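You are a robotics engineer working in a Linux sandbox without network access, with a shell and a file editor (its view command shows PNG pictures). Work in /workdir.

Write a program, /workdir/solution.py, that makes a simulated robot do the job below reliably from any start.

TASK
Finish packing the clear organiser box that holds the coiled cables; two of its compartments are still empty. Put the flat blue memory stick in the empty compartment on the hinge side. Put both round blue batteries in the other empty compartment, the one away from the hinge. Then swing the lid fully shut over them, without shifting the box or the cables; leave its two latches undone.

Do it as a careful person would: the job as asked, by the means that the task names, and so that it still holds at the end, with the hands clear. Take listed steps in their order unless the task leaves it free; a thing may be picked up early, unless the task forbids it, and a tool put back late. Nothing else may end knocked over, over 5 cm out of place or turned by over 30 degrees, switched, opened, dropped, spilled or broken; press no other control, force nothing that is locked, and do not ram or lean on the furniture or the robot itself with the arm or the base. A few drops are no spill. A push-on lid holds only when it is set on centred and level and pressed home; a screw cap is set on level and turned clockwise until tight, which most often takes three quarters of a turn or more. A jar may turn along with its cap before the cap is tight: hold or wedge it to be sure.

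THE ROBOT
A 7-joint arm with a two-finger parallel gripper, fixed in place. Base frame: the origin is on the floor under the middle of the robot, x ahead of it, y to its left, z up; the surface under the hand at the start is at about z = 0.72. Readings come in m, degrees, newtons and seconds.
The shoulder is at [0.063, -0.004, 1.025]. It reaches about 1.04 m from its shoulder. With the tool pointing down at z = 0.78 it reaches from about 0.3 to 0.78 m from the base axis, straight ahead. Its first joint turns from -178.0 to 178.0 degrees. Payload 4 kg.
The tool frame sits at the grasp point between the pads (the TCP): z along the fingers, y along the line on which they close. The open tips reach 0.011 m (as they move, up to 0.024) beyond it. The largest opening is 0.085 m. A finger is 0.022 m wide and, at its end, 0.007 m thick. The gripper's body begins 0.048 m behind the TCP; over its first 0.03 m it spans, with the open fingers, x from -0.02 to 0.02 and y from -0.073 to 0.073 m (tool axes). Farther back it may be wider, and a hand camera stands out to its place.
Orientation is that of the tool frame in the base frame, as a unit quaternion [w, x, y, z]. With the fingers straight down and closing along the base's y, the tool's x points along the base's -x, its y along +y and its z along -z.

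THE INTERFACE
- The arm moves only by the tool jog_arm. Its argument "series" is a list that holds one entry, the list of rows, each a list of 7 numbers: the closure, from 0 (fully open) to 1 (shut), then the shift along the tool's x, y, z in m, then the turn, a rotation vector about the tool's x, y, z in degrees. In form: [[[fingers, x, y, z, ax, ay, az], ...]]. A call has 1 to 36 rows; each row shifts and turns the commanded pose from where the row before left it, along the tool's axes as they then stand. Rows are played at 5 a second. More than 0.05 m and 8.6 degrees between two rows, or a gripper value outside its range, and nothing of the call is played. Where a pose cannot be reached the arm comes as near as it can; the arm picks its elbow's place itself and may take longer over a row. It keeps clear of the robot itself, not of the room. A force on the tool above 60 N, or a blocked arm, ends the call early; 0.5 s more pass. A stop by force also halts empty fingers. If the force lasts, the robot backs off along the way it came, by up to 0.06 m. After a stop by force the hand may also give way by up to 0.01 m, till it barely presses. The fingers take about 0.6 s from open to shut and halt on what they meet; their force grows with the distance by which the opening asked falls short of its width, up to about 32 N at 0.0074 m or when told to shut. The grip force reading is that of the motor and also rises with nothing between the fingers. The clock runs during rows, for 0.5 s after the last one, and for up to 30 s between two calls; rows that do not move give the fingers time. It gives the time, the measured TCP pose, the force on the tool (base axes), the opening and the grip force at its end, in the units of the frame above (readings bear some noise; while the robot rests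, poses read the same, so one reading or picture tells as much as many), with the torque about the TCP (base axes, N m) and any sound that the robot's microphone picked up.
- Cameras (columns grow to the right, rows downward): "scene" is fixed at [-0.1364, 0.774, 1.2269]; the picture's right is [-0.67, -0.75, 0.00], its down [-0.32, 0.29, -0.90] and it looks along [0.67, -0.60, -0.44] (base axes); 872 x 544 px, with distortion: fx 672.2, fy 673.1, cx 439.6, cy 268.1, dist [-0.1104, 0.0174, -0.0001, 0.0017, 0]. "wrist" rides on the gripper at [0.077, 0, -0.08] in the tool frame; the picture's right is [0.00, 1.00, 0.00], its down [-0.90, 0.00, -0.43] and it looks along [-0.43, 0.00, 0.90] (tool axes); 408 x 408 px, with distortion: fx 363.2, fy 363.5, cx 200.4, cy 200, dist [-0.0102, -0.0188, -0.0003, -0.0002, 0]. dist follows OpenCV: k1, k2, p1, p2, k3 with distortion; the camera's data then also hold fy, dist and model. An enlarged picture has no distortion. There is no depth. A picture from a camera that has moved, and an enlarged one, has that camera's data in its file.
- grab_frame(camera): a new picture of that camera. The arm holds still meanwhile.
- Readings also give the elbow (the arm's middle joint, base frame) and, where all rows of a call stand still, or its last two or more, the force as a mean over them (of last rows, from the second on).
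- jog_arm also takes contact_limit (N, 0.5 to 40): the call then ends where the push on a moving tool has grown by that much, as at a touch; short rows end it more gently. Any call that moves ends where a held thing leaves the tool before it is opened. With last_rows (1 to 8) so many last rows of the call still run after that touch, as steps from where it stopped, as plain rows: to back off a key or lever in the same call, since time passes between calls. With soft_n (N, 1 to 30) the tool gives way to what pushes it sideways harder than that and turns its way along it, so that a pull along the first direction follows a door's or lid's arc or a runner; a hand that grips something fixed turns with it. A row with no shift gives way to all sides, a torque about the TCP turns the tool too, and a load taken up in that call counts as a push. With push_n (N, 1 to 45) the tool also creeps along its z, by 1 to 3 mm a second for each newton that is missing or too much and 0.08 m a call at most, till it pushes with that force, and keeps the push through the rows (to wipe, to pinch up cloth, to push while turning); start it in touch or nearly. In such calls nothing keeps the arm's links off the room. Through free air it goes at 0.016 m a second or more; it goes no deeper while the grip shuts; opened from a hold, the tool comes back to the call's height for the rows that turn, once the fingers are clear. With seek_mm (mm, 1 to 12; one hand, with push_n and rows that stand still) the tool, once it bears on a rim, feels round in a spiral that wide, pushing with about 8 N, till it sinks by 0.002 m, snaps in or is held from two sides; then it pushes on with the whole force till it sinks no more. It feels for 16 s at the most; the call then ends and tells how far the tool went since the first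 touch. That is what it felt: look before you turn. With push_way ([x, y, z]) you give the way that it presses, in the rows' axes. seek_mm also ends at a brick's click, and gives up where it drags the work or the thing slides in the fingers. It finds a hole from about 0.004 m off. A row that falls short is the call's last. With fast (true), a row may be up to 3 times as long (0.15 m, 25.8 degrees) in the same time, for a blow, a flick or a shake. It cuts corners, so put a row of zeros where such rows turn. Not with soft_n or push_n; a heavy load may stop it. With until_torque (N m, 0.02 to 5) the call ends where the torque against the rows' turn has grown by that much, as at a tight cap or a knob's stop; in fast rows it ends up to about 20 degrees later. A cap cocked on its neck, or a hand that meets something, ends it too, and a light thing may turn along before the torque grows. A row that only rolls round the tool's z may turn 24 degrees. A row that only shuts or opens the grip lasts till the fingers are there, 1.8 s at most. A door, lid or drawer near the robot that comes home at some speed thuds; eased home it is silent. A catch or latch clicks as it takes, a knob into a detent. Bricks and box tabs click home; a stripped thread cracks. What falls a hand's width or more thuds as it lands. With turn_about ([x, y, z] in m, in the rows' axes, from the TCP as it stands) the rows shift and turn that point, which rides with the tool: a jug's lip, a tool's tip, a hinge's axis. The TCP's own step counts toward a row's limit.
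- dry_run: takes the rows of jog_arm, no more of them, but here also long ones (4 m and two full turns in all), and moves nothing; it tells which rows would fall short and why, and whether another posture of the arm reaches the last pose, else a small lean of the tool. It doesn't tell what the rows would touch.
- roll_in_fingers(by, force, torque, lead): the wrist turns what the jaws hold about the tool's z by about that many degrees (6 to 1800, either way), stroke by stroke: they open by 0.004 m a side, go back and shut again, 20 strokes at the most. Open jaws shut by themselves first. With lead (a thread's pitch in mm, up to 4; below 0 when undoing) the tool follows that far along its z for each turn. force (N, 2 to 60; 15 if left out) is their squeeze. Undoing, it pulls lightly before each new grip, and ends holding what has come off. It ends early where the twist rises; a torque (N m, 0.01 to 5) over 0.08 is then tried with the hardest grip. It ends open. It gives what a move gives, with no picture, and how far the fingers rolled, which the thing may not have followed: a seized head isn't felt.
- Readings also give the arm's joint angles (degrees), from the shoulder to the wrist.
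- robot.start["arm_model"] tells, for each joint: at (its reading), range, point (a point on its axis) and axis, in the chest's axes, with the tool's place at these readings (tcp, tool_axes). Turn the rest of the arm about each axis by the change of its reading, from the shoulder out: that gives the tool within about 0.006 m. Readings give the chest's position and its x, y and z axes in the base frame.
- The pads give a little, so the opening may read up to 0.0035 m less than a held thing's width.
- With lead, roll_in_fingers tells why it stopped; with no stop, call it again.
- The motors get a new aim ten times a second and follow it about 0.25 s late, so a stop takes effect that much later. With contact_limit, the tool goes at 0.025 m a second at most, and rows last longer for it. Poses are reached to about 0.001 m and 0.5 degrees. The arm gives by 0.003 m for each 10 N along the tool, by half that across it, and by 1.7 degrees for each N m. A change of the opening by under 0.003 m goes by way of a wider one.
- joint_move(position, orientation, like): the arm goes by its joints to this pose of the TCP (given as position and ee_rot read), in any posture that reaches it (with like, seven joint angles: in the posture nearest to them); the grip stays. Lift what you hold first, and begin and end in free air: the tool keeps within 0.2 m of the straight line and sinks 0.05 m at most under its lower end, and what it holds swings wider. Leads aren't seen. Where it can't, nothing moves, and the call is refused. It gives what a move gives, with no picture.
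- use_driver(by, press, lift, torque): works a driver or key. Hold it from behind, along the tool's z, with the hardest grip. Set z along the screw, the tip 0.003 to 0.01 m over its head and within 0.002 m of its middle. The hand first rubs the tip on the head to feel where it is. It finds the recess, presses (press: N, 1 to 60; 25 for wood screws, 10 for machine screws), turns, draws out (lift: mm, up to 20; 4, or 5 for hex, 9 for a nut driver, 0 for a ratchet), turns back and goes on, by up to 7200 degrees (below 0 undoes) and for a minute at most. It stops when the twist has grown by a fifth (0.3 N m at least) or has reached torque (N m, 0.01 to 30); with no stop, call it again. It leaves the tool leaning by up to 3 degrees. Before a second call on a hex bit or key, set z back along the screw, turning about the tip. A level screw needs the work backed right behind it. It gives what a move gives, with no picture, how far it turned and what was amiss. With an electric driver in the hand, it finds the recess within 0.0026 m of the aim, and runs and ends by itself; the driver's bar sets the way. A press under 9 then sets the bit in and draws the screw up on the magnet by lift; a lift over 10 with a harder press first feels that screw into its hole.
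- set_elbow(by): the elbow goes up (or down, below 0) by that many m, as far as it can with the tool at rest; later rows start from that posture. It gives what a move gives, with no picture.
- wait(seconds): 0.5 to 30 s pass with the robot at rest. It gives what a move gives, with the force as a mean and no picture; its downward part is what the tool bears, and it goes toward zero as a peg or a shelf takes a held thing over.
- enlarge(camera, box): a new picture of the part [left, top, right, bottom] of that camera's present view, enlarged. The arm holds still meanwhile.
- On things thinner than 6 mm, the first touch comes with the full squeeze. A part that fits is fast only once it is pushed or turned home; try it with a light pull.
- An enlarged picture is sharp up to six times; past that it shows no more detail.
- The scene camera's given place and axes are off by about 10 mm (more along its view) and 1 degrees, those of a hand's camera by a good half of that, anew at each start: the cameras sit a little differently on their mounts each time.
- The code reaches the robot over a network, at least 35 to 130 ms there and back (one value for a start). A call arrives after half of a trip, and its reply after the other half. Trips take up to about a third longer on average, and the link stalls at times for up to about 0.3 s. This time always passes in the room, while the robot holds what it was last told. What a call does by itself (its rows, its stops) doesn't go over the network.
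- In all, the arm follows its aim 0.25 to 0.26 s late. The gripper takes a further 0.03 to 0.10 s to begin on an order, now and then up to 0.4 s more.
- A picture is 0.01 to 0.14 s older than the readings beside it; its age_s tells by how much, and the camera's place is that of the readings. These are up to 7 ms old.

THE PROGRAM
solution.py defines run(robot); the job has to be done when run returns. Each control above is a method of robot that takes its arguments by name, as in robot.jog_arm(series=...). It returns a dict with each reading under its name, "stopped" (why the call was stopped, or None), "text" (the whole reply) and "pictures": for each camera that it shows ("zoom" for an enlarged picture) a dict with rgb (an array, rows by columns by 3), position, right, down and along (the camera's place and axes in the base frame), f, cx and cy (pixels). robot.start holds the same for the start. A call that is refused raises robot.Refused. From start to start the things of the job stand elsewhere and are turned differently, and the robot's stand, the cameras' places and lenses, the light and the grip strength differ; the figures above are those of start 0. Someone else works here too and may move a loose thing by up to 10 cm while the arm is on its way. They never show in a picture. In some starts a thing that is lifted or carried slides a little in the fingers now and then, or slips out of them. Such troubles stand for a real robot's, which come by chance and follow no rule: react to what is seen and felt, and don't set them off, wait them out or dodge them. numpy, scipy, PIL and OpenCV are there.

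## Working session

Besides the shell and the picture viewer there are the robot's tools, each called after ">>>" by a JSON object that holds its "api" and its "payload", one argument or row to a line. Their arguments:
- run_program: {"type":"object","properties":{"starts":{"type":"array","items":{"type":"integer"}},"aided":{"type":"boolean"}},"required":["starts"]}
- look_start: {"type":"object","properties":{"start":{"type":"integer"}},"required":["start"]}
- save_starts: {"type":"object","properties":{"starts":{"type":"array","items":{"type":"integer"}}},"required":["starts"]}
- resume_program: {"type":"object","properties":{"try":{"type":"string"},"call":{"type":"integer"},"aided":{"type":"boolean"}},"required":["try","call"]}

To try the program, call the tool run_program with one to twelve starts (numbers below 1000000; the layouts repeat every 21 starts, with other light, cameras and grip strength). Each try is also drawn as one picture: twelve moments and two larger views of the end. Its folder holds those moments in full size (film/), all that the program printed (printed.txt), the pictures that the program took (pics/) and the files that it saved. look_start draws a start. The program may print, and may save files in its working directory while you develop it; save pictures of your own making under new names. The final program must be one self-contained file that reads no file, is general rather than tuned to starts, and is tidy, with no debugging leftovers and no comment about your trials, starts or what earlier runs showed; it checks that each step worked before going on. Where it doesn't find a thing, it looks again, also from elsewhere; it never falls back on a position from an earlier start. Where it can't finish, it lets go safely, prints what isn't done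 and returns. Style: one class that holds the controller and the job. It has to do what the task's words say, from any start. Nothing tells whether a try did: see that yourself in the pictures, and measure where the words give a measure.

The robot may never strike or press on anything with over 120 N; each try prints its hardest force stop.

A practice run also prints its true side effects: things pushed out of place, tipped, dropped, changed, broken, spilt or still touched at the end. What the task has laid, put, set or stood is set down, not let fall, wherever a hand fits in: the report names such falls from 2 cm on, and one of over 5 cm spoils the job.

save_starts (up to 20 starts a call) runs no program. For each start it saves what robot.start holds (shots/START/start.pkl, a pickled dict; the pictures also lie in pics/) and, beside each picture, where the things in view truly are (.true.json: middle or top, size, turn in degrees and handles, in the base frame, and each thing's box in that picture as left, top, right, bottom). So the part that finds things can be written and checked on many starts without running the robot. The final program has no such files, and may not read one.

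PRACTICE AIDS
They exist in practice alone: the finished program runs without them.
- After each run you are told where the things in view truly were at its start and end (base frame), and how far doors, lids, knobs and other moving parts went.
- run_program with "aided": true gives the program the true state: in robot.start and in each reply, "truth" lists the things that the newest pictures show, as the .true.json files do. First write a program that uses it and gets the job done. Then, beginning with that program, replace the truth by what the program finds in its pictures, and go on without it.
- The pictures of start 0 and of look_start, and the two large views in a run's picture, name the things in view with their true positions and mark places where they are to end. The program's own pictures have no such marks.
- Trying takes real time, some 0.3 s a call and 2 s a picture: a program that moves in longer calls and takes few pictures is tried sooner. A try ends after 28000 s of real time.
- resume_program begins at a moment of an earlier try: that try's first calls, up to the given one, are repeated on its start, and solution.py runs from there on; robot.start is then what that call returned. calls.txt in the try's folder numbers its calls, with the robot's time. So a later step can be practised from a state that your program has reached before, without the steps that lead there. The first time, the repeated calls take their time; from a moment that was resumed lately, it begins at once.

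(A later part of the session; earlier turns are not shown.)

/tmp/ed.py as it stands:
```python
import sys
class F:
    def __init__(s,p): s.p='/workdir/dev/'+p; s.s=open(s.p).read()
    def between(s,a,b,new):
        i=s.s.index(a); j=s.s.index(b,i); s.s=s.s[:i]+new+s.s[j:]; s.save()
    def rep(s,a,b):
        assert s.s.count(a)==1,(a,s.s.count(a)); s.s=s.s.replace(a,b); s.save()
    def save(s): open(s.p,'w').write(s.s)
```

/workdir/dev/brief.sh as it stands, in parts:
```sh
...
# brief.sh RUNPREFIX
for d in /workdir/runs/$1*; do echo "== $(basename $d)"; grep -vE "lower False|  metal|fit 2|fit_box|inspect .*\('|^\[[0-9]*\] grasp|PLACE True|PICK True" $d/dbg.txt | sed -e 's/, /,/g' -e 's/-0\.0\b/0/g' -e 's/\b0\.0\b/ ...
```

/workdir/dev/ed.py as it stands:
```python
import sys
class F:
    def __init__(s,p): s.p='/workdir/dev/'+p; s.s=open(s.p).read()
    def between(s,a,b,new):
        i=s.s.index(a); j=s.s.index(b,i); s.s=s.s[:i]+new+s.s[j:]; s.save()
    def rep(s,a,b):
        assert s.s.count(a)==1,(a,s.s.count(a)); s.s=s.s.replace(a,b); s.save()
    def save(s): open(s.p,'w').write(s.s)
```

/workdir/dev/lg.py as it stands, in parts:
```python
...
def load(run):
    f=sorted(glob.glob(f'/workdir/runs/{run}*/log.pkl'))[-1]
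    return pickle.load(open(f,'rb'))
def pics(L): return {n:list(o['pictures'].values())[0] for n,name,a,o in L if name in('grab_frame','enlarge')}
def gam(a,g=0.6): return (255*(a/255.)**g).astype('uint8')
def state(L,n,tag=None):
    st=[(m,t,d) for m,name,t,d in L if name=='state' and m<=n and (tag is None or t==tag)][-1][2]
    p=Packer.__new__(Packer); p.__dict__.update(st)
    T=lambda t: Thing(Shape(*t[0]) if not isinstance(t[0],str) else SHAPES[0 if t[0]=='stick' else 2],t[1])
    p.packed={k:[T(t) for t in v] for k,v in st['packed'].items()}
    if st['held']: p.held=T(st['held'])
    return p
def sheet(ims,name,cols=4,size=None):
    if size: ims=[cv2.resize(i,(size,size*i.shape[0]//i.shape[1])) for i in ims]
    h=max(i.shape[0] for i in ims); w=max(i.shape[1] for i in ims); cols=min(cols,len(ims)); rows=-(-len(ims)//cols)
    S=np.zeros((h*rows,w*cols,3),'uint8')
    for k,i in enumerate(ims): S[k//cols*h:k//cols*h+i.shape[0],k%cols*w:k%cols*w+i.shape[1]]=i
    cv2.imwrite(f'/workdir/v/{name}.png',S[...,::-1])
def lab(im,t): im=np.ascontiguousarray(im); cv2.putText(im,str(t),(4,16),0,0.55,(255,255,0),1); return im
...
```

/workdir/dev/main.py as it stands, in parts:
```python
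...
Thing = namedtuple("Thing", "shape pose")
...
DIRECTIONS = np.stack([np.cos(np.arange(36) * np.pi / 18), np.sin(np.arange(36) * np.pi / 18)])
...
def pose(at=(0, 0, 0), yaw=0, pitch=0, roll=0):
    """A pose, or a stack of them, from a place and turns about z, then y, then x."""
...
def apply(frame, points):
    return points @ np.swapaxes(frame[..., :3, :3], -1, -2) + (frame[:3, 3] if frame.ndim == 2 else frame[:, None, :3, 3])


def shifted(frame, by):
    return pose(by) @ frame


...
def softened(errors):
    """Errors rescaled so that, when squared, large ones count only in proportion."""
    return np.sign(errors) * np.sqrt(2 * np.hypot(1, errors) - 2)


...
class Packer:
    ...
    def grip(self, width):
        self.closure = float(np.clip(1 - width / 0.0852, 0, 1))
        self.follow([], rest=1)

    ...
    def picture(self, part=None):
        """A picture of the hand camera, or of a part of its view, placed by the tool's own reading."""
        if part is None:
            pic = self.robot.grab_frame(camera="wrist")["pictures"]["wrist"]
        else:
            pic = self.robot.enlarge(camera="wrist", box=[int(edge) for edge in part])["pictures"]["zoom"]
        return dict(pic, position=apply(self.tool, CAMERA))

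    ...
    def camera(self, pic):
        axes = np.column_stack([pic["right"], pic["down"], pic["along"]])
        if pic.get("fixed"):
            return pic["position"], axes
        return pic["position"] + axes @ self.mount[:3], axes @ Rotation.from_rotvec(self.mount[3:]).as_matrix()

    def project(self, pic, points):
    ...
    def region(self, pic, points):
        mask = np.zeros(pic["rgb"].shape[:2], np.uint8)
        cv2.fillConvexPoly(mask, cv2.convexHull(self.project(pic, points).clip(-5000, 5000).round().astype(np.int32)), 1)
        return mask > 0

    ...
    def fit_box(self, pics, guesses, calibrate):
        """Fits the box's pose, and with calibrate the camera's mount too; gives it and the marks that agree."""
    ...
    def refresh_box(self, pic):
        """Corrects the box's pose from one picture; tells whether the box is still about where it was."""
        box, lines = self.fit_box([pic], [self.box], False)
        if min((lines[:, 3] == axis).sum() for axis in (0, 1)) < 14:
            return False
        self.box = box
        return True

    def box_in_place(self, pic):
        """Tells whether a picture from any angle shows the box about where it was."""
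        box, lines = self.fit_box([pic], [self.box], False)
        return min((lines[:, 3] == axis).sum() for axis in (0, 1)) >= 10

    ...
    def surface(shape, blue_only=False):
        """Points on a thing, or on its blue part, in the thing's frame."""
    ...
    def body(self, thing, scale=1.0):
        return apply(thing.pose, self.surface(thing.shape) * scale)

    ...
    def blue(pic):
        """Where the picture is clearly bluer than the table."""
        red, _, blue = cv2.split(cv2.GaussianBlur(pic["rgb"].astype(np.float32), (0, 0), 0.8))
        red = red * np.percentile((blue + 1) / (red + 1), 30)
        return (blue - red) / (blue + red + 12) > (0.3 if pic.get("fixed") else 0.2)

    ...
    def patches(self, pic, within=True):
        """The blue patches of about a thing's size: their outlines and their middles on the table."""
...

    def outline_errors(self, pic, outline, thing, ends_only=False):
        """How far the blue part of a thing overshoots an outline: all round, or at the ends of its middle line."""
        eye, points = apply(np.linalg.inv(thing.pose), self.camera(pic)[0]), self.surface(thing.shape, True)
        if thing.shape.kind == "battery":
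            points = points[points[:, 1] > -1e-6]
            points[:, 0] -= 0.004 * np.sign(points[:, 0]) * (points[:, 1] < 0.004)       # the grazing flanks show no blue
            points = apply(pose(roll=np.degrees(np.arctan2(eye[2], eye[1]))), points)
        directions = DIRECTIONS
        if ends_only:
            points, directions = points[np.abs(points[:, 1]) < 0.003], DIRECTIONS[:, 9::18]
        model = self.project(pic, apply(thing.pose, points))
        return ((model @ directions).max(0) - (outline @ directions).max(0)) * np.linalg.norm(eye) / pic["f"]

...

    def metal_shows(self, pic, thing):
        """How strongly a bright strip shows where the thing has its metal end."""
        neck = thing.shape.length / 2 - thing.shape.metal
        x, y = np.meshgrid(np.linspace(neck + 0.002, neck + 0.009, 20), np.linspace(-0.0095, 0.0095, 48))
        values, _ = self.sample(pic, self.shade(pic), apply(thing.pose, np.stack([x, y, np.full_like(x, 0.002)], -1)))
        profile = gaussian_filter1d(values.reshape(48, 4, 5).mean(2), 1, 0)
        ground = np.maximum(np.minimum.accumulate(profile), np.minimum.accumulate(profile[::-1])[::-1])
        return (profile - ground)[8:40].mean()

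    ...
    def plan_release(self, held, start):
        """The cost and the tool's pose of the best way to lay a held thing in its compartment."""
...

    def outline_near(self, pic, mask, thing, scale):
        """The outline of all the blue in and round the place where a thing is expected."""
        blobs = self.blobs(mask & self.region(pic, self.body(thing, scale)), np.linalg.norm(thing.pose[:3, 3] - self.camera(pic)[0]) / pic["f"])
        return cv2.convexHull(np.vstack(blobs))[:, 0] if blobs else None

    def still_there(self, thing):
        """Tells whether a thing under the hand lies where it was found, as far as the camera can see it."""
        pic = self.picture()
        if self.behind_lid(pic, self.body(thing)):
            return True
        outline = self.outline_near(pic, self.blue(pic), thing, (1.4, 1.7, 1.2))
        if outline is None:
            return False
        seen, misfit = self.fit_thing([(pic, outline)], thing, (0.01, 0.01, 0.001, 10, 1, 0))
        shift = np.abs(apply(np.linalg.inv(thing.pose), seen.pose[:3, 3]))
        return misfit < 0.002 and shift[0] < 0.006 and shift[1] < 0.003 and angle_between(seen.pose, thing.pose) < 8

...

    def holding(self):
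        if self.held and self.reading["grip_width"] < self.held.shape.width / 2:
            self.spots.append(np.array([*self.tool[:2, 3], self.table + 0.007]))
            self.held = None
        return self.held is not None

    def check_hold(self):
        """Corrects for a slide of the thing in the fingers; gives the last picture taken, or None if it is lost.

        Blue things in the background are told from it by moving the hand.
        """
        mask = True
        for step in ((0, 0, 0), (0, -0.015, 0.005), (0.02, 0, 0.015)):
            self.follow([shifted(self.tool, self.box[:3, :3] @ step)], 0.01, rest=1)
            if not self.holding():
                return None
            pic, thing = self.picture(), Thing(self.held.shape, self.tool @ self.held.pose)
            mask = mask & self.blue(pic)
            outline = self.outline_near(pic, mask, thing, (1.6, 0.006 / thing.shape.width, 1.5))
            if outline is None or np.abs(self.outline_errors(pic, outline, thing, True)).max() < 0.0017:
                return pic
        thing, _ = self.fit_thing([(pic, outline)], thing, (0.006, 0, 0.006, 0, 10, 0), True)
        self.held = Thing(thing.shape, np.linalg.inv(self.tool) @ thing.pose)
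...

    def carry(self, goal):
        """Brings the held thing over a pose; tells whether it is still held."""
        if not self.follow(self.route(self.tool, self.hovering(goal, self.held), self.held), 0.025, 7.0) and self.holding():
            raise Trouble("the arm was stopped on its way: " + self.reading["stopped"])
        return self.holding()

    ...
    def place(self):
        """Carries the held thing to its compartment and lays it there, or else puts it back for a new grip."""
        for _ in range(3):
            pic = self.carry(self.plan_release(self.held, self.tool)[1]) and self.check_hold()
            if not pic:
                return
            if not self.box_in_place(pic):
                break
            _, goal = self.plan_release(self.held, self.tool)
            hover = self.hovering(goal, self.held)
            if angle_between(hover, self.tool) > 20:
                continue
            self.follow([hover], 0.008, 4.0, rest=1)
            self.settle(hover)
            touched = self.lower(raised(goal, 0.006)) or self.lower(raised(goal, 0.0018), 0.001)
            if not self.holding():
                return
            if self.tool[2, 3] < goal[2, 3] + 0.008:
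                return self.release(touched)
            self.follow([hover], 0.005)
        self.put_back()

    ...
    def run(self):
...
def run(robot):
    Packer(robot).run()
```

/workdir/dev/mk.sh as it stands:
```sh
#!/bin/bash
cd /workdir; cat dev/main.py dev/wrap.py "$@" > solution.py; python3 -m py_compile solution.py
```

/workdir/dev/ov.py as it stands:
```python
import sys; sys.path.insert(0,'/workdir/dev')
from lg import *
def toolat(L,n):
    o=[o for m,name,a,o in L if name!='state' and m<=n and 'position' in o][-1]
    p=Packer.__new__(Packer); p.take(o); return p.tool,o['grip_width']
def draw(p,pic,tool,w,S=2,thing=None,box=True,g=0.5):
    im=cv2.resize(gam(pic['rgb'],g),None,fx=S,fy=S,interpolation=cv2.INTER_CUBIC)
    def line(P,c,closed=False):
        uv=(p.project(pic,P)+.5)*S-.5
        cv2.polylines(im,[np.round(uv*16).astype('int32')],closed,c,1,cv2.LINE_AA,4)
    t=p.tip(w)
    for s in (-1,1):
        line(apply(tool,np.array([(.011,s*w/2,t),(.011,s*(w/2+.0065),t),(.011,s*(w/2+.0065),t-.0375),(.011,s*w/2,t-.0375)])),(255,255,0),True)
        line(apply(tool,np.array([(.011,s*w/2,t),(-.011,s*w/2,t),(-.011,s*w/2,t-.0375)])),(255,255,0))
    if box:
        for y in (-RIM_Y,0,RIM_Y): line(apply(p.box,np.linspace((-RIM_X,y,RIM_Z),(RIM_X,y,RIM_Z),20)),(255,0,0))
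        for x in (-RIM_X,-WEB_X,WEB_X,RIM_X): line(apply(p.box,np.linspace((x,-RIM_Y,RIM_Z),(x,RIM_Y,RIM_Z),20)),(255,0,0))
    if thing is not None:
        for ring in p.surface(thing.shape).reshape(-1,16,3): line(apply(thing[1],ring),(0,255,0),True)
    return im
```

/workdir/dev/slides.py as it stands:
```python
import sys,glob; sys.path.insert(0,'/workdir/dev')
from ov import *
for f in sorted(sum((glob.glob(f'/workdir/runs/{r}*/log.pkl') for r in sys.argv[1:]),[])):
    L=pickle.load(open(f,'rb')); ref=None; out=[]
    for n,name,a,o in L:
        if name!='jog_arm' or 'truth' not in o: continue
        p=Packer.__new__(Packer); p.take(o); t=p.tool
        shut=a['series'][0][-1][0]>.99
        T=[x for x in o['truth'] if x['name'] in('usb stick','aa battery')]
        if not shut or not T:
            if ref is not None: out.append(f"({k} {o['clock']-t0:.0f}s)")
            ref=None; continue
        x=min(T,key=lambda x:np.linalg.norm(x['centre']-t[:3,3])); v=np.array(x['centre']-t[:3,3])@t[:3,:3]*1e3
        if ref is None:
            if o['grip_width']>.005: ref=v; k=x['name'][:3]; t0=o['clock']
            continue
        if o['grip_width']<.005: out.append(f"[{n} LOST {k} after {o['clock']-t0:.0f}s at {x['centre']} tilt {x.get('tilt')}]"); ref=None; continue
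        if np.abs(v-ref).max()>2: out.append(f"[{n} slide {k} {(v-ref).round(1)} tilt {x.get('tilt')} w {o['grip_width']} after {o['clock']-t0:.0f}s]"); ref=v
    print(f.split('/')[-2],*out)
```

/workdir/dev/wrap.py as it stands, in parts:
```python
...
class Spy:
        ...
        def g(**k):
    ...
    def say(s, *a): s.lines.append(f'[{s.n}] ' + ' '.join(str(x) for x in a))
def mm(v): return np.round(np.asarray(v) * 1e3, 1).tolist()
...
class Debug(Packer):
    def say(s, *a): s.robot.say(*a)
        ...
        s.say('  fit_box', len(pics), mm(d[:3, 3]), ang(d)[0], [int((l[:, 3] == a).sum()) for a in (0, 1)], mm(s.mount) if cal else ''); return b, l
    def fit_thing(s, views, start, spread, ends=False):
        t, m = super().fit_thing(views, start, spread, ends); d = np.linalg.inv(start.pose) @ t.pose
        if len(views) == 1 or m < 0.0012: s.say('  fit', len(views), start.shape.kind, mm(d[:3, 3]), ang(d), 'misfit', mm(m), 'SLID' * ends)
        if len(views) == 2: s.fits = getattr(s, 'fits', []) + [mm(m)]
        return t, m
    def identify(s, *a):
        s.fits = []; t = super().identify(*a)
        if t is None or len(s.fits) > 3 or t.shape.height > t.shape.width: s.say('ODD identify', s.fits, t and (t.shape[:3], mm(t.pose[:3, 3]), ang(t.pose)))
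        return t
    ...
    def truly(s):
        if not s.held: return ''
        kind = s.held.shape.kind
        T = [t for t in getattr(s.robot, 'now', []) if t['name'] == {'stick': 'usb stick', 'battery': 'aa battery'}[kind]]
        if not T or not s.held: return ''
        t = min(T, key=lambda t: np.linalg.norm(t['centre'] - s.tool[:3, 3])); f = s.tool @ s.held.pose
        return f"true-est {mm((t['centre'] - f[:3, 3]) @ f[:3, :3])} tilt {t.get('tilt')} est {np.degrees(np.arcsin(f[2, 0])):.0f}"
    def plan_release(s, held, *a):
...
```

>>> {"api": "run_program", "payload": {
  "starts": [1,4,5,6,7,9],
  "aided": true
}}

```text
start 1: the program ran to its end; ended at 377 s after 237 calls; force stops 0; side effects: none; picture: runs/019_start1/film.png
truly, at the start (base frame, m): usb stick middle [0.607, 0.372, 0.724], turned -152.0 degrees; organiser box back right compartment top [0.228, 0.547, 0.722], turned 0.0 degrees; aa battery middle [0.366, 0.404, 0.727], turned -161.0 degrees; organiser box front right compartment top [0.228, 0.484, 0.722], turned 0.0 degrees; aa battery middle [0.512, 0.429, 0.727], turned 33.0 degrees; organiser box lid middle [0.161, 0.585, 0.813], turned to 87.8 degrees (shut 0.0, open 200.0); marker pen middle [0.261, 0.325, 0.729], turned 0.0 degrees; right organiser box latch middle [0.217, 0.579, 0.887], turned to 88.0 degrees (shut 0.0, open 110.0); left organiser box latch middle [0.105, 0.579, 0.887], turned to 88.0 degrees (shut 0.0, open 110.0)
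truly, at the end (base frame, m): usb stick middle [0.226, 0.548, 0.727], turned -130.0 degrees; organiser box back right compartment top [0.228, 0.547, 0.722], turned 0.0 degrees; aa battery middle [0.227, 0.491, 0.729], turned 178.0 degrees; organiser box front right compartment top [0.228, 0.484, 0.722], turned 0.0 degrees; aa battery middle [0.228, 0.466, 0.729], turned -3.0 degrees; organiser box lid middle [0.161, 0.516, 0.753], turned to -0.0 degrees (shut 0.0, open 200.0); left organiser box latch middle [0.105, 0.442, 0.75], turned to 88.0 degrees (shut 0.0, open 110.0); right organiser box latch middle [0.217, 0.442, 0.75], turned to 88.0 degrees (shut 0.0, open 110.0); coiled ivory cable small plug middle [0.169, 0.46, 0.734], turned -95.0 degrees; coiled ivory cable wide plug middle [0.168, 0.502, 0.735], turned -70.0 degrees; coiled ivory cable middle [0.16, 0.483, 0.727]; front left coiled white cable wide plug middle [0.093, 0.468, 0.735], turned 120.0 degrees; back middle coiled white cable wide plug middle [0.164, 0.534, 0.734], turned 131.0 degrees; clear organiser box middle [0.161, 0.514, 0.733], turned 0.0 degrees; front left coiled white cable middle [0.096, 0.486, 0.727]; back left coiled white cable wide plug middle [0.109, 0.549, 0.736], turned -139.0 degrees
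truly, parts that move: organiser box lid turns from 0 (shut) to 200 (open) degrees: 87.8 at the start, -0 to 87.8 on the way, -0 at the end; right organiser box latch turns from 0 (shut) to 110 (open) degrees: 88 at the start, 88 to 88 on the way, 88 at the end; left organiser box latch turns from 0 (shut) to 110 (open) degrees: 88 at the start, 88 to 88 on the way, 88 at the end
The stick and both batteries are packed and the lid is shut.

start 4: the program ran to its end; ended at 372 s after 222 calls; force stops 0; side effects: none; picture: runs/019_start4/film.png
truly, at the start (base frame, m): usb stick middle [0.224, 0.463, 0.724], turned 138.0 degrees; organiser box back right compartment top [0.084, 0.546, 0.722], turned 0.0 degrees; aa battery middle [0.236, 0.634, 0.727], turned -84.0 degrees; organiser box front right compartment top [0.084, 0.483, 0.722], turned 0.0 degrees; aa battery middle [0.489, 0.37, 0.727], turned 160.0 degrees; organiser box lid middle [0.017, 0.585, 0.813], turned to 87.9 degrees (shut 0.0, open 200.0)
truly, at the end (base frame, m): usb stick middle [0.087, 0.55, 0.731], turned -42.0 degrees; organiser box back right compartment top [0.084, 0.547, 0.722], turned 0.0 degrees; aa battery middle [0.084, 0.496, 0.729], turned -2.0 degrees; organiser box front right compartment top [0.084, 0.484, 0.722], turned 0.0 degrees; aa battery middle [0.084, 0.465, 0.729], turned 179.0 degrees; organiser box lid middle [0.017, 0.515, 0.753], turned to -0.0 degrees (shut 0.0, open 200.0); right organiser box latch middle [0.073, 0.442, 0.75], turned to 88.0 degrees (shut 0.0, open 110.0); left organiser box latch middle [-0.039, 0.442, 0.75], turned to 88.0 degrees (shut 0.0, open 110.0); coiled ivory cable small plug middle [0.027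, 0.459, 0.734], turned -93.0 degrees; coiled ivory cable wide plug middle [0.022, 0.502, 0.734], turned -69.0 degrees; coiled ivory cable middle [0.014, 0.483, 0.727]; back middle coiled white cable wide plug middle [0.025, 0.534, 0.734], turned 134.0 degrees; clear organiser box middle [0.017, 0.514, 0.733], turned 0.0 degrees; front left coiled white cable wide plug middle [-0.051, 0.469, 0.734], turned 122.0 degrees; back middle coiled white cable small plug middle [-0.002, 0.559, 0.741], turned 131.0 degrees; front left coiled white cable middle [-0.048, 0.486, 0.727]
truly, parts that move: organiser box lid turns from 0 (shut) to 200 (open) degrees: 87.9 at the start, -0 to 87.9 on the way, -0 at the end; right organiser box latch turns from 0 (shut) to 110 (open) degrees: 88 at the start, 88 to 88 on the way, 88 at the end; left organiser box latch turns from 0 (shut) to 110 (open) degrees: 88 at the start, 88 to 88 on the way, 88 at the end; right bench drawer slides from 0 (shut) to 360 (open) mm: 0 at the start, 0 to 0 on the way, 0 at the end
The stick and both batteries are packed and the lid is shut.

start 5: the program ran to its end; ended at 351 s after 209 calls; force stops 0; side effects: none; picture: runs/019_start5/film.png
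truly, at the start (base frame, m): usb stick middle [0.417, 0.361, 0.724], turned -131.0 degrees; organiser box back right compartment top [0.123, 0.596, 0.722], turned 0.0 degrees; aa battery middle [0.122, 0.683, 0.727], turned -84.0 degrees; organiser box front right compartment top [0.123, 0.533, 0.722], turned 0.0 degrees; aa battery middle [0.49, 0.352, 0.727], turned -76.0 degrees; organiser box lid middle [0.056, 0.635, 0.813], turned to 87.9 degrees (shut 0.0, open 200.0); marker pen middle [0.156, 0.375, 0.729], turned 0.0 degrees; right organiser box latch middle [0.112, 0.629, 0.887], turned to 88.0 degrees (shut 0.0, open 110.0); coiled ivory cable small plug middle [0.066, 0.509, 0.734], turned -92.0 degrees
truly, at the end (base frame, m): usb stick middle [0.128, 0.595, 0.727], turned 132.0 degrees; organiser box back right compartment top [0.123, 0.596, 0.722], turned 0.0 degrees; aa battery middle [0.122, 0.54, 0.729], turned 2.0 degrees; organiser box front right compartment top [0.123, 0.533, 0.722], turned 0.0 degrees; aa battery middle [0.126, 0.512, 0.729], turned 0.0 degrees; organiser box lid middle [0.056, 0.565, 0.753], turned to -0.0 degrees (shut 0.0, open 200.0); right organiser box latch middle [0.112, 0.491, 0.75], turned to 88.0 degrees (shut 0.0, open 110.0); left organiser box latch middle [0.0, 0.492, 0.75], turned to 88.0 degrees (shut 0.0, open 110.0); coiled ivory cable small plug middle [0.066, 0.509, 0.734], turned -93.0 degrees; coiled ivory cable wide plug middle [0.061, 0.551, 0.734], turned -68.0 degrees; coiled ivory cable middle [0.053, 0.533, 0.727]; back middle coiled white cable wide plug middle [0.062, 0.583, 0.734], turned 131.0 degrees; clear organiser box middle [0.056, 0.563, 0.733], turned 0.0 degrees; front left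 coiled white cable wide plug middle [-0.012, 0.519, 0.734], turned 122.0 degrees; back middle coiled white cable small plug middle [0.037, 0.611, 0.739], turned 126.0 degrees; front left coiled white cable middle [-0.009, 0.536, 0.727]
truly, parts that move: organiser box lid turns from 0 (shut) to 200 (open) degrees: 87.9 at the start, -0 to 87.9 on the way, -0 at the end; right organiser box latch turns from 0 (shut) to 110 (open) degrees: 88 at the start, 88 to 88 on the way, 88 at the end; left organiser box latch turns from 0 (shut) to 110 (open) degrees: 88 at the start, 88 to 88 on the way, 88 at the end; right bench drawer slides from 0 (shut) to 360 (open) mm: 0 at the start, 0 to 0 on the way, 0 at the end
The stick and both batteries are packed and the lid is shut.

start 6: the program ran to its end; ended at 309 s after 196 calls; force stops 0; side effects: none; picture: runs/019_start6/film.png
truly, at the start (base frame, m): usb stick middle [0.639, 0.359, 0.724], turned -139.0 degrees; organiser box back right compartment top [0.267, 0.527, 0.722], turned 0.0 degrees; aa battery middle [0.353, 0.378, 0.727], turned -129.0 degrees; organiser box front right compartment top [0.267, 0.464, 0.722], turned 0.0 degrees; aa battery middle [0.585, 0.561, 0.727], turned -118.0 degrees; organiser box lid middle [0.2, 0.565, 0.813], turned to 87.7 degrees (shut 0.0, open 200.0); marker pen middle [0.3, 0.305, 0.729], turned 0.0 degrees; right organiser box latch middle [0.256, 0.559, 0.887], turned to 88.0 degrees (shut 0.0, open 110.0); coiled ivory cable small plug middle [0.209, 0.439, 0.736], turned -94.0 degrees; left organiser box latch middle [0.144, 0.559, 0.887], turned to 88.0 degrees (shut 0.0, open 110.0); coiled ivory cable wide plug middle [0.205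, 0.481, 0.734], turned -68.0 degrees; coiled ivory cable middle [0.198, 0.463, 0.727]; clear organiser box middle [0.2, 0.493, 0.733], turned 0.0 degrees; back middle coiled white cable wide plug middle [0.203, 0.513, 0.734], turned 130.0 degrees; front left coiled white cable wide plug middle [0.133, 0.449, 0.734], turned 123.0 degrees; back middle coiled white cable middle [0.203, 0.529, 0.728]
truly, at the end (base frame, m): usb stick middle [0.265, 0.529, 0.727], turned -131.0 degrees; organiser box back right compartment top [0.267, 0.527, 0.722], turned 0.0 degrees; aa battery middle [0.267, 0.469, 0.729], turned 179.0 degrees; organiser box front right compartment top [0.267, 0.464, 0.722], turned 0.0 degrees; aa battery middle [0.266, 0.442, 0.729], turned 178.0 degrees; organiser box lid middle [0.2, 0.495, 0.753], turned to -0.0 degrees (shut 0.0, open 200.0); left organiser box latch middle [0.144, 0.422, 0.75], turned to 88.0 degrees (shut 0.0, open 110.0); right organiser box latch middle [0.256, 0.422, 0.75], turned to 88.0 degrees (shut 0.0, open 110.0); coiled ivory cable small plug middle [0.209, 0.44, 0.735], turned -94.0 degrees; coiled ivory cable wide plug middle [0.205, 0.481, 0.734], turned -67.0 degrees; coiled ivory cable middle [0.198, 0.463, 0.727]; back middle coiled white cable wide plug middle [0.203, 0.513, 0.734], turned 130.0 degrees; front left coiled white cable wide plug middle [0.133, 0.449, 0.734], turned 124.0 degrees; clear organiser box middle [0.2, 0.494, 0.733], turned 0.0 degrees; front left coiled white cable middle [0.135, 0.466, 0.727]; back left coiled white cable wide plug middle [0.148, 0.529, 0.738], turned -140.0 degrees
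truly, parts that move: organiser box lid turns from 0 (shut) to 200 (open) degrees: 87.7 at the start, -0 to 87.8 on the way, -0 at the end; right organiser box latch turns from 0 (shut) to 110 (open) degrees: 88 at the start, 88 to 88 on the way, 88 at the end; left organiser box latch turns from 0 (shut) to 110 (open) degrees: 88 at the start, 88 to 88 on the way, 88 at the end
The stick and both batteries are packed and the lid is shut.

start 7: the program ran to its end; ended at 400 s after 242 calls; force stops 0; side effects: none; picture: runs/019_start7/film.png
truly, at the start (base frame, m): usb stick middle [0.49, 0.55, 0.724], turned 3.0 degrees; organiser box back right compartment top [0.217, 0.598, 0.722], turned 0.0 degrees; aa battery middle [0.356, 0.531, 0.727], turned -27.0 degrees; organiser box front right compartment top [0.217, 0.536, 0.722], turned 0.0 degrees; aa battery middle [0.586, 0.468, 0.727], turned 51.0 degrees; organiser box lid middle [0.15, 0.637, 0.813], turned to 87.9 degrees (shut 0.0, open 200.0); marker pen middle [0.25, 0.377, 0.729], turned 0.0 degrees; right organiser box latch middle [0.206, 0.631, 0.887], turned to 88.0 degrees (shut 0.0, open 110.0); coiled ivory cable small plug middle [0.161, 0.511, 0.735], turned -92.0 degrees; left organiser box latch middle [0.094, 0.631, 0.887], turned to 88.0 degrees (shut 0.0, open 110.0); coiled ivory cable middle [0.147, 0.534, 0.727]; coiled ivory cable wide plug middle [0.156, 0.553, 0.734], turned -68.0 degrees
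truly, at the end (base frame, m): usb stick middle [0.217, 0.6, 0.727], turned 132.0 degrees; organiser box back right compartment top [0.217, 0.599, 0.722], turned 0.0 degrees; aa battery middle [0.217, 0.551, 0.729], turned -2.0 degrees; organiser box front right compartment top [0.217, 0.536, 0.722], turned 0.0 degrees; aa battery middle [0.217, 0.513, 0.729], turned 0.0 degrees; organiser box lid middle [0.15, 0.568, 0.753], turned to -0.0 degrees (shut 0.0, open 200.0); left organiser box latch middle [0.094, 0.494, 0.75], turned to 88.0 degrees (shut 0.0, open 110.0); right organiser box latch middle [0.206, 0.494, 0.75], turned to 88.0 degrees (shut 0.0, open 110.0); coiled ivory cable small plug middle [0.16, 0.511, 0.735], turned -92.0 degrees; coiled ivory cable wide plug middle [0.155, 0.553, 0.734], turned -67.0 degrees; coiled ivory cable middle [0.147, 0.535, 0.727]; back middle coiled white cable wide plug middle [0.157, 0.586, 0.735], turned 133.0 degrees; clear organiser box middle [0.15, 0.566, 0.733], turned 0.0 degrees; front left coiled white cable wide plug middle [0.082, 0.522, 0.734], turned 123.0 degrees; front left coiled white cable middle [0.085, 0.538, 0.727]; back middle coiled white cable small plug middle [0.131, 0.613, 0.736], turned 126.0 degrees
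truly, parts that move: organiser box lid turns from 0 (shut) to 200 (open) degrees: 87.9 at the start, -0 to 88 on the way, -0 at the end; right organiser box latch turns from 0 (shut) to 110 (open) degrees: 88 at the start, 88 to 88 on the way, 88 at the end; left organiser box latch turns from 0 (shut) to 110 (open) degrees: 88 at the start, 88 to 88 on the way, 88 at the end; right bench drawer slides from 0 (shut) to 360 (open) mm: 0 at the start, 0 to 0 on the way, 0 at the end
The stick and both batteries are packed and the lid is shut.

start 9: the program ran to its end; ended at 374 s after 228 calls; force stops 0; side effects: none; picture: runs/019_start9/film.png
truly, at the start (base frame, m): usb stick middle [0.626, 0.295, 0.724], turned 176.0 degrees; organiser box back right compartment top [0.359, 0.596, 0.722], turned 0.0 degrees; aa battery middle [0.344, 0.441, 0.727], turned -113.0 degrees; organiser box front right compartment top [0.359, 0.534, 0.722], turned 0.0 degrees; aa battery middle [0.539, 0.445, 0.727], turned 3.0 degrees; organiser box lid middle [0.292, 0.635, 0.813], turned to 88.0 degrees (shut 0.0, open 200.0); marker pen middle [0.392, 0.375, 0.729], turned 0.0 degrees
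truly, at the end (base frame, m): usb stick middle [0.361, 0.598, 0.727], turned 130.0 degrees; organiser box back right compartment top [0.359, 0.597, 0.722], turned 0.0 degrees; aa battery middle [0.358, 0.539, 0.729], turned 179.0 degrees; organiser box front right compartment top [0.359, 0.534, 0.722], turned 0.0 degrees; aa battery middle [0.359, 0.511, 0.729], turned 0.0 degrees; organiser box lid middle [0.292, 0.565, 0.753], turned to -0.0 degrees (shut 0.0, open 200.0); left organiser box latch middle [0.236, 0.492, 0.75], turned to 88.0 degrees (shut 0.0, open 110.0); right organiser box latch middle [0.348, 0.491, 0.75], turned to 88.0 degrees (shut 0.0, open 110.0); coiled ivory cable small plug middle [0.302, 0.509, 0.735], turned -92.0 degrees; coiled ivory cable wide plug middle [0.296, 0.551, 0.734], turned -66.0 degrees; coiled ivory cable middle [0.289, 0.532, 0.727]; back middle coiled white cable wide plug middle [0.299, 0.584, 0.735], turned 134.0 degrees; clear organiser box middle [0.292, 0.563, 0.733], turned 0.0 degrees; front left coiled white cable wide plug middle [0.225, 0.519, 0.733], turned 125.0 degrees; back middle coiled white cable small plug middle [0.273, 0.61, 0.739], turned 128.0 degrees; front left coiled white cable middle [0.227, 0.536, 0.727]
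truly, parts that move: organiser box lid turns from 0 (shut) to 200 (open) degrees: 88 at the start, 0 to 88 on the way, -0 at the end; right organiser box latch turns from 0 (shut) to 110 (open) degrees: 88 at the start, 88 to 88 on the way, 88 at the end; left organiser box latch turns from 0 (shut) to 110 (open) degrees: 88 at the start, 88 to 88 on the way, 88 at the end; right bench drawer slides from 0 (shut) to 360 (open) mm: 0 at the start, 0 to 0 on the way, 0 at the end
The stick and both batteries are packed and the lid is shut.
```

```bash
cd /workdir && cat > dev/odd.py <<'EOF'
import sys,glob,re,numpy as np,subprocess
for d in sorted(sum((glob.glob(f'/workdir/runs/{r}*') for r in sys.argv[1:]),[]),key=lambda d:(d.split('/')[-1][:3],int(d.split('start')[-1]))):
    L=open(d+'/dbg.txt').read().split('\n'); out=[]; mv=[]; ends=[]; go=[]; ins=0
    for l in L:
        s=l.replace(', ',',').replace('-0.0','0').replace('.0,',',').replace('.0]',']')
        if 'MOVED' in l: mv.append(l.split(']')[0][1:]+('m' if 'marker' in l else ''))
        elif '  ends' in l:
            m=re.search(r'ends \[(.*?),(.*?)\]',l); e=max(abs(float(m[1])),abs(float(m[2]))) if m else 99
            ends.append(e)
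            if e>1.7: out.append(s)
        elif 'let go' in l: go.append(s.split('let go ')[1].split(' tilt')[0].replace('true-est ','e').replace('False ','').replace('True ','T'))
        elif re.search('STOP|SLID|WRONG|WEAK|ODD|NOT |PUT BACK|JOINT_MOVE|None|PICK False|PRESS False|Traceback|Error|dry|measure_box False',l) or ('survey' in l and l!=L[0]): out.append(s)
        elif 'SOUND' in l: out.append(s.replace("SOUND ['heard: ",'').replace("']",''))
        if 'inspect' in l: ins+=1
    print('==',d.split('/')[-1],'moved',','.join(mv),'ends',ends,'inspects',ins); print('  go',*go)
    print('  '+' | '.join(o[:130] for o in out))
print(subprocess.run(['python3','/workdir/dev/slides.py',*sys.argv[1:]],capture_output=True,text=True).stdout)
EOF
python3 dev/odd.py 019
```

```text
== 019_start1 moved 217 ends [0.6, 1.2, 2.6, 2.6, 2.6] inspects 7
  go [64.7,31.4,11.8] e[-0.5,-0.4,1.4] [65.7,-25.6,11.9] e[-0.3,0,1.8] [67.8,-36.6,21.2] e[0.5,0.3,1.3]
  [66] PICK False 0.0002 [32.6,54.5,-4.5,70.7,7.6,43,-11] t 113.8 | [67] STOP stopped in row 2: the held thing left the tool; the commanded pose is now the measured one | [181]   ends [-1.7,2.6] true-est [-0.6,-0.1,2.3] tilt 10 est 6 | [183]   ends [-1.7,2.6] true-est [-1.2,0.1,2.8] tilt 10 est 6 | [185]   ends [-1.7,2.6] true-est [-1.4,-0.1,2.8] tilt 10 est 6 | [185]   fit 1 battery [-1.4,0,1.4] [0,-1,0] misfit 0.0 SLID | [217] thud
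== 019_start4 moved 203 ends [2.6, 2.6, 8.7, 8.2, 8.6, 1.1, 26.7, 2.3, 2.3, 0.3] inspects 4
  go [65.3,36.5,18.8] e[3.6,0.7,-4.9] [67.1,-26.1,13.4] e[0.4,-0.2,-0.7] [66.2,-35.4,23.9] e[0.6,-0.2,-0.6]
  [41]   ends [0.7,-2.6] true-est [-0.5,0.1,-2] tilt 8 est 5 | [43]   ends [0.7,-2.6] true-est [-0.5,-0.2,-1.8] tilt 8 est 5 | [45] STOP stopped in row 2: the held thing left the tool; the commanded pose is now the measured one | [61] ODD identify [2.7,0.2,1.8] (('stick',0.058,0.009),[142.3,505.4,729.2],[-87.1,0,0]) | [79]   ends [-0.4,8.7] true-est [-0.4,0.1,0.3] tilt 86 est -6 | [81]   ends [-0.2,8.2] true-est [-0.5,-0.4,-0.2] tilt 86 est -6 | [83]   ends [-0.3,8.6] true-est [-0.7,0.4,-0.3] tilt 86 est -6 | [83]   fit 1 stick [-5.3,0,3.7] [0,-14.1,0] misfit 0.4 SLID | [100] ODD identify [2.6,0.3,1.8] (('stick',0.058,0.009),[86.9,549.2,731.2],[-41.7,0,0]) | [141] ODD identify [2.6,0.3,1.9] (('stick',0.058,0.009),[87.3,549.1,731.2],[-41.8,0,0]) | [166]   ends [1.7,-26.7] true-est [-0.5,-0.2,-1.7] tilt 6 est -3 | [168]   ends [1.7,-2.3] true-est [0,0.3,-2] tilt 6 est -3 | [170]   ends [1.7,-2.3] true-est [-0.4,-0.2,-1.4] tilt 6 est -3 | [170]   fit 1 battery [-1.1,0,-1.3] [0,-0.4,0] misfit 0.0 SLID | [189] ODD identify [2.6,0.4,1.9] (('stick',0.058,0.009),[87.3,549.2,731.2],[-41.7,0,0]) | [203] thud
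== 019_start5 moved  ends [0.7, 1.5, 0.7] inspects 6
  go [70.7,31.6,10.1] e[-0.8,-0.1,1.4] [66.2,-25.4,10.3] e[-0.2,-0.4,1.7] [67.9,-38.4,18.5] e[0,-0.6,1.8]
  [29] inspect [-175.3,798.2] None | [43] NOT THERE | [43] PICK False 0.0301 [40.1,60.6,-13.2,63.8,12,79,-4] t 79.5 | [189] thud
== 019_start6 moved 193 ends [0.5, 0.4, 1.5] inspects 5
  go [64.8,31.4,12.3] e[-0.7,-0.2,-0.6] [65.7,-26.9,13] e[0,0.4,0.5] [66.3,-34.9,25] e[0.2,-0.4,0.1]
  [177] thud
== 019_start7 moved 222 ends [1.3, 2.6, 2.6, 2.6, 19.1, 1.4, 18.2, 1.3] inspects 5
  go [69,31.4,11.3] e[1,0.1,-1.6] [66.2,-25.9,13.7] e[-0.2,-0.3,-1] [436.5,-98.6,9] e[-1,-0.4,0.9] [66.5,-34.7,21.7] e[-1,0.3,0.6]
  [96]   ends [-0.2,2.6] true-est [-2.1,-0.1,-1.7] tilt 10 est -1 | [98]   ends [-0.2,2.6] true-est [-2.4,0.3,-1.4] tilt 10 est -1 | [100]   ends [-0.2,2.6] true-est [-1.7,0.2,-1] tilt 10 est -1 | [100]   fit 1 battery [-1.5,0,-0.2] [0,-4.4,0] misfit 0.1 SLID | [142]   ends [-0.5,-19.1] true-est [-1.5,-0.6,1] tilt 8 est 0 | [144] BOX NOT IN PLACE | [144] PUT BACK | [188]   ends [-0.7,-18.2] true-est [-1.1,0.1,0.5] tilt 35 est -0 | [223] thud
== 019_start9 moved  ends [1.7, 0.2, 0.9] inspects 6
  go [69.7,33,13.8] e[-0.2,0.1,0.5] [66.1,-26.5,13.4] e[-0.1,-0.3,-0.1] [65.9,-36.3,21.9] e[-1.1,0.1,-0.4]
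  [148] STOP stopped in row 3: the held thing left the tool; the commanded pose is now the measured one | [148] PICK False 0.0 [23.2,75.3,-16,37.3,-14.9,79.4,-16.8] t 236.9 | [208] thud
019_start1 [66 LOST usb after 2s at [0.606, 0.373, 0.724] tilt 0] (usb 20s) (aa  16s) (aa  23s)
019_start4 [38 slide usb [ 0.8 -0.1  2.7] tilt 3 w 0.0182 after 2s] [44 LOST usb after 9s at [0.141, 0.505, 0.736] tilt 102] (usb 22s) (aa  19s) (aa  34s)
019_start5 (usb 23s) (aa  20s) (aa  18s)
019_start6 (usb 21s) (aa  17s) (aa  16s)
019_start7 (usb 25s) (aa  20s) (aa  24s) (aa  21s)
019_start9 (usb 22s) (aa  19s) [148 LOST aa  after 1s at [0.536, 0.478, 0.727] tilt 101] (aa  18s)
```

```bash
cd /workdir && grep -h "fit_box 1" runs/019*/dbg.txt | sed -e 's/.*\] \[\([0-9]*\), \([0-9]*\)\].*/\1,\2/' -e 's/.* \[\([0-9]*\), \([0-9]*\)\].*/\1,\2/' | tr '\n' ' '; grep -B1 "BOX NOT" runs/019_start7/dbg.txt; python3 - <<'EOF'
import sys; sys.path.insert(0,'/workdir/dev')
from ov import *
ims=[]
for r,n in (('019_start4',79),('019_start7',144),('019_start5',29),('019_start5',43)):
    L=load(r);P=pics(L); p=state(L,n); im=gam(P[n]['rgb']).copy()
    cv2.drawContours(im,cv2.findContours(p.blue(P[n]).astype('u1'),cv2.RETR_LIST,cv2.CHAIN_APPROX_NONE)[0],-1,(255,0,255),1)
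    ims.append(lab(im,(r,n)))
sheet(ims,'s',4)
EOF
```

```text
27,23 76,84 19,41 70,80 40,30 56,71 59,77 27,39 57,69 25,49 69,74 36,37 29,36 70,65 35,30 55,82 29,38 49,82 26,31 38,75 28,22 56,67 31,53 62,66 32,24 49,63 15,35 59,81 36,52 52,78 5,24 49,75 15,30 56,70 21,28 60,77 30,45 53,76 19,21 56,69 [144]   fit_box 1 [1.1, -0.3, -0.1] -0.0 [5, 24] 
[144] BOX NOT IN PLACE
```

View /workdir/v/s.png

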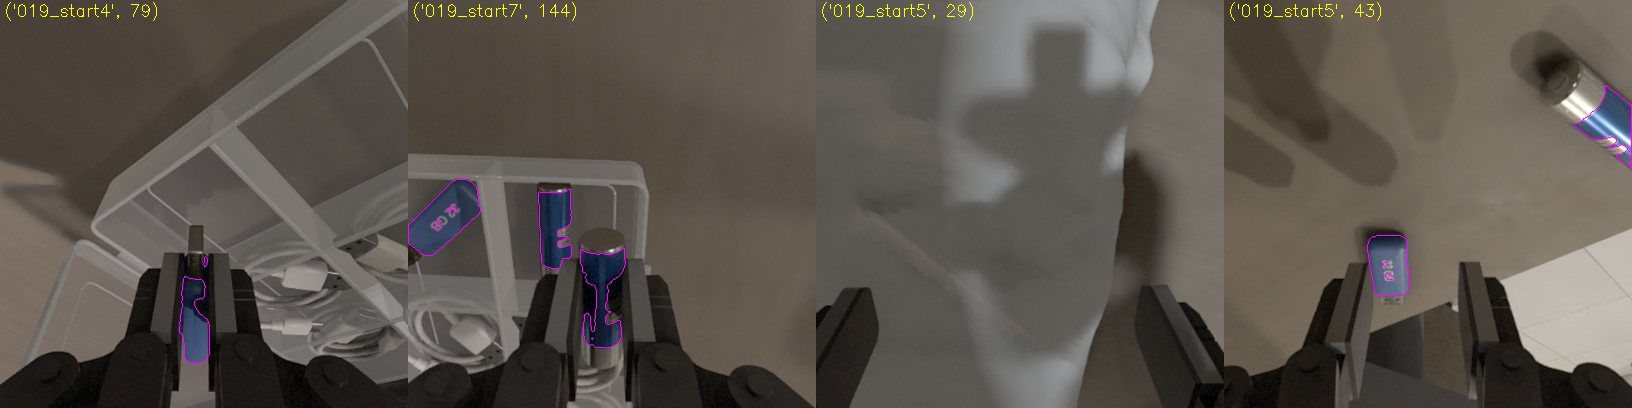

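```bash
cd /workdir && cat > /tmp/t6.py <<'EOF'
import sys; sys.path.insert(0,'/workdir/dev')
from ov import *
good=[];bad=[];cnt=[];cm=[]
rng=np.random.default_rng(0)
for r in sorted(glob.glob('/workdir/runs/01[69]*')):
    r=r.split('/')[-1]; L=load(r);P=pics(L); p=state(L,40)
    known=[]
    for m,nm,_,o in L:
        if nm!='state': known+=[tuple(x['centre']) for x in o.get('truth',[]) if x['name'] in('aa battery','usb stick')]
    known=np.array(list(set(known)))
    for m,nm,a,o in L:
        if nm!='grab_frame': continue
        pic=dict(P[m]); 
        if a['camera']=='scene': pic['fixed']=True
        elif pic['position'][2]<0.98:
            if o['grip_width']<.02 and o['grip_width']>.005 and np.linalg.norm((p.box@pose((.067,0,0)))[:2,3]-toolat(L,m)[0][:2,3])<.06 and pic['position'][2]>.85:
                f=lambda b:[int((p.fit_box([pic],[b],False)[1][:,3]==k).sum()) for k in (0,1)]
                cnt.append(f(p.box)); a_=rng.uniform(0,6.28); d=rng.uniform(.02,.08); cm.append(f(shifted(p.box,(d*np.cos(a_),d*np.sin(a_),0))))
            continue
        red,_,blue=cv2.split(cv2.GaussianBlur(pic["rgb"].astype(np.float32),(0,0),.8)); red=red*np.percentile((blue+1)/(red+1),30); B=(blue-red)/(blue+red+12)
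        for pa in p.patches(pic):
            if not .25<np.hypot(*(pa.place-p.shoulder)[:2])<.93: continue
            k=np.zeros(B.shape,'u1'); cv2.fillConvexPoly(k,pa.outline.astype('i4'),1); q=np.percentile(B[k>0],80)
            d=np.linalg.norm((known-pa.place)[:,:2],axis=1).min()
            (good if d<(.06 if pic.get('fixed') else .025) else bad).append((round(float(q),2),r[2:],m,a['camera'][0],(pa.place[:2]*1e3).astype(int).tolist()))
print(len(good),[g[:4] for g in sorted(good)[:8]]); print(len(bad),sorted(bad)[::-1][:14])
print(sorted(cnt,key=min)[:8]); print(sorted(cm,key=min)[::-1][:14])
EOF
python3 /tmp/t6.py
```

```text
Traceback (most recent call last):
  File "/tmp/t6.py", line 16, in <module>
    if o['grip_width']<.02 and o['grip_width']>.005 and np.linalg.norm((p.box@pose((.067,0,0)))[:2,3]-toolat(L,m)[0][:2,3])<.06 and pic['position'][2]>.85:
       ~^^^^^^^^^^^^^^
KeyError: 'grip_width'
```

```bash
cd /workdir && sed -i "s/o\['grip_width'\]/toolat(L,m)[1]/g" /tmp/t6.py && python3 /tmp/t6.py
```

```text
703 [(0.23, '6_start5', 169, 'w'), (0.23, '6_start5', 201, 'w'), (0.24, '6_start5', 89, 'w'), (0.24, '6_start5', 105, 'w'), (0.24, '6_start5', 121, 'w'), (0.24, '6_start5', 137, 'w'), (0.24, '6_start5', 153, 'w'), (0.24, '6_start5', 185, 'w')]
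2 [(0.2, '9_start5', 6, 'w', [-168, 801]), (0.2, '6_start5', 6, 'w', [-171, 805])]
[[25, 2], [23, 7], [7, 24], [26, 9], [12, 17], [22, 13], [16, 29], [17, 40]]
[[14, 17], [23, 12], [11, 11], [8, 18], [10, 8], [10, 7], [6, 17], [7, 5], [5, 7], [5, 11], [5, 5], [10, 5], [5, 6], [4, 14]]
```

```bash
cd /workdir && python3 - <<'EOF'
import sys; sys.path.insert(0,'/workdir/dev')
from ed import F
m=F('main.py')
m.between('    def outline_errors(','    def metal_shows(','''    def outline_errors(self, pic, outline, thing, ends=None):
        """How far the blue part of a thing overshoots an outline: all round, or at these ends of its middle line."""
        eye, points = apply(np.linalg.inv(thing.pose), self.camera(pic)[0]), self.surface(thing.shape, True)
        if thing.shape.kind == "battery":
            points = points[points[:, 1] > -1e-6]
            points[:, 0] -= 0.004 * np.sign(points[:, 0]) * (points[:, 1] < 0.004)       # the grazing flanks show no blue
            points = apply(pose(roll=np.degrees(np.arctan2(eye[2], eye[1]))), points)
        if ends is not None:
            points = points[np.abs(points[:, 1]) < 0.003]
        model, directions = self.project(pic, apply(thing.pose, points)), DIRECTIONS if ends is None else ends
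        return ((model @ directions).max(0) - (outline @ directions).max(0)) * np.linalg.norm(eye) / pic["f"]

    def fit_thing(self, views, start, spread, ends=None):
        """Fits a thing to its outlines; spread is how far x, y, z, yaw, pitch and roll may stray from the start."""
        def unpack(state):
            values = state * spread
            return Thing(start.shape, start.pose @ pose(values[:3], *values[3:]))

        def misfit(state):
            return np.concatenate([self.outline_errors(*view, unpack(state), ends) for view in views])

        state = least_squares(lambda state: np.r_[softened(misfit(state) / 0.0005) / 2, state], np.zeros(6)).x
        return unpack(state), float(np.sqrt(np.mean(misfit(state) ** 2)))

''')
m.between('    def holding(','    def carry(','''    def holding(self):
        """Tells whether a thing is in the fingers; if it has slipped out, notes where."""
        if self.held and self.reading["grip_width"] < self.held.shape.width / 2:
            self.spots.append(np.array([*self.tool[:2, 3], self.table + 0.007]))
            self.held = None
            self.grip(0.012)
        return self.held is not None

    def follow_slide(self, pic):
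        """Corrects the held thing's pose from where its blue part begins and ends in a picture."""
        thing, ends = Thing(self.held.shape, self.tool @ self.held.pose), np.array([[0, 0], [1, -1]])
        outline = self.outline_near(pic, thing, (1.6, 0.006 / thing.shape.width, 1.5))
        if outline is None:
            return
        errors = self.outline_errors(pic, outline, thing, ends)
        if abs(errors.sum()) > 0.005:                  # one end lies in shadow or in front of another blue thing
            ends = ends[:, [np.argmin(np.abs(errors))]]
        if np.abs(self.outline_errors(pic, outline, thing, ends)).max() > 0.0017:
            thing, _ = self.fit_thing([(pic, outline)], thing, (0.004, 0, 0.006, 0, 8, 0), ends)
            self.held = Thing(thing.shape, np.linalg.inv(self.tool) @ thing.pose)

''')
m.rep('def outline_near(self, pic, mask, thing, scale):','def outline_near(self, pic, thing, scale):')
m.rep('''        blobs = self.blobs(mask & self.region(pic, self.body(thing, scale)), np.linalg.norm(thing.pose[:3, 3] - self.camera(pic)[0]) / pic["f"])
''','''        pixel = np.linalg.norm(thing.pose[:3, 3] - self.camera(pic)[0]) / pic["f"]
        blobs = self.blobs(self.blue(pic) & self.region(pic, self.body(thing, scale)), pixel)
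''')
m.rep('self.outline_near(pic, self.blue(pic), thing, (1.4','self.outline_near(pic, thing, (1.4')
m.rep('''            pic = self.carry(self.plan_release(self.held, self.tool)[1]) and self.check_hold()
            if not pic:
                return
            if not self.box_in_place(pic):
                break
''','''            if not self.carry(self.plan_release(self.held, self.tool)[1]):
                return
            pic = self.picture()
            if not self.box_in_place(pic):
                break
            self.follow_slide(pic)
''')
m.rep('self.held), 0.025, 7.0) and self.holding():','self.held), 0.025, 7.0, rest=1) and self.holding():')
m.rep('''        box, lines = self.fit_box([pic], [self.box], False)
        return min((lines[:, 3] == axis).sum() for axis in (0, 1)) >= 10
''','''        return len(self.fit_box([pic], [self.box], False)[1]) >= 18
''')
w=F('wrap.py')
w.rep("spread, ends=False):","spread, ends=None):"); w.rep("'SLID' * ends)","'SLID' * (ends is not None))")
w.between("    def outline_near(","    def still_there(","""    def outline_near(s, pic, thing, scale):
        o = super().outline_near(pic, thing, scale)
        if s.held: s.say('  ends', o is not None and mm(s.outline_errors(pic, o, thing, np.array([[0, 0], [1, -1]]))), s.truly())
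        return o
""")
w.rep("if t is None or len(s.fits) > 3 or t.shape.height > t.shape.width:","if t is None or len(s.fits) > 3:")
EOF
dev/mk.sh
```

```text
(no output)
```

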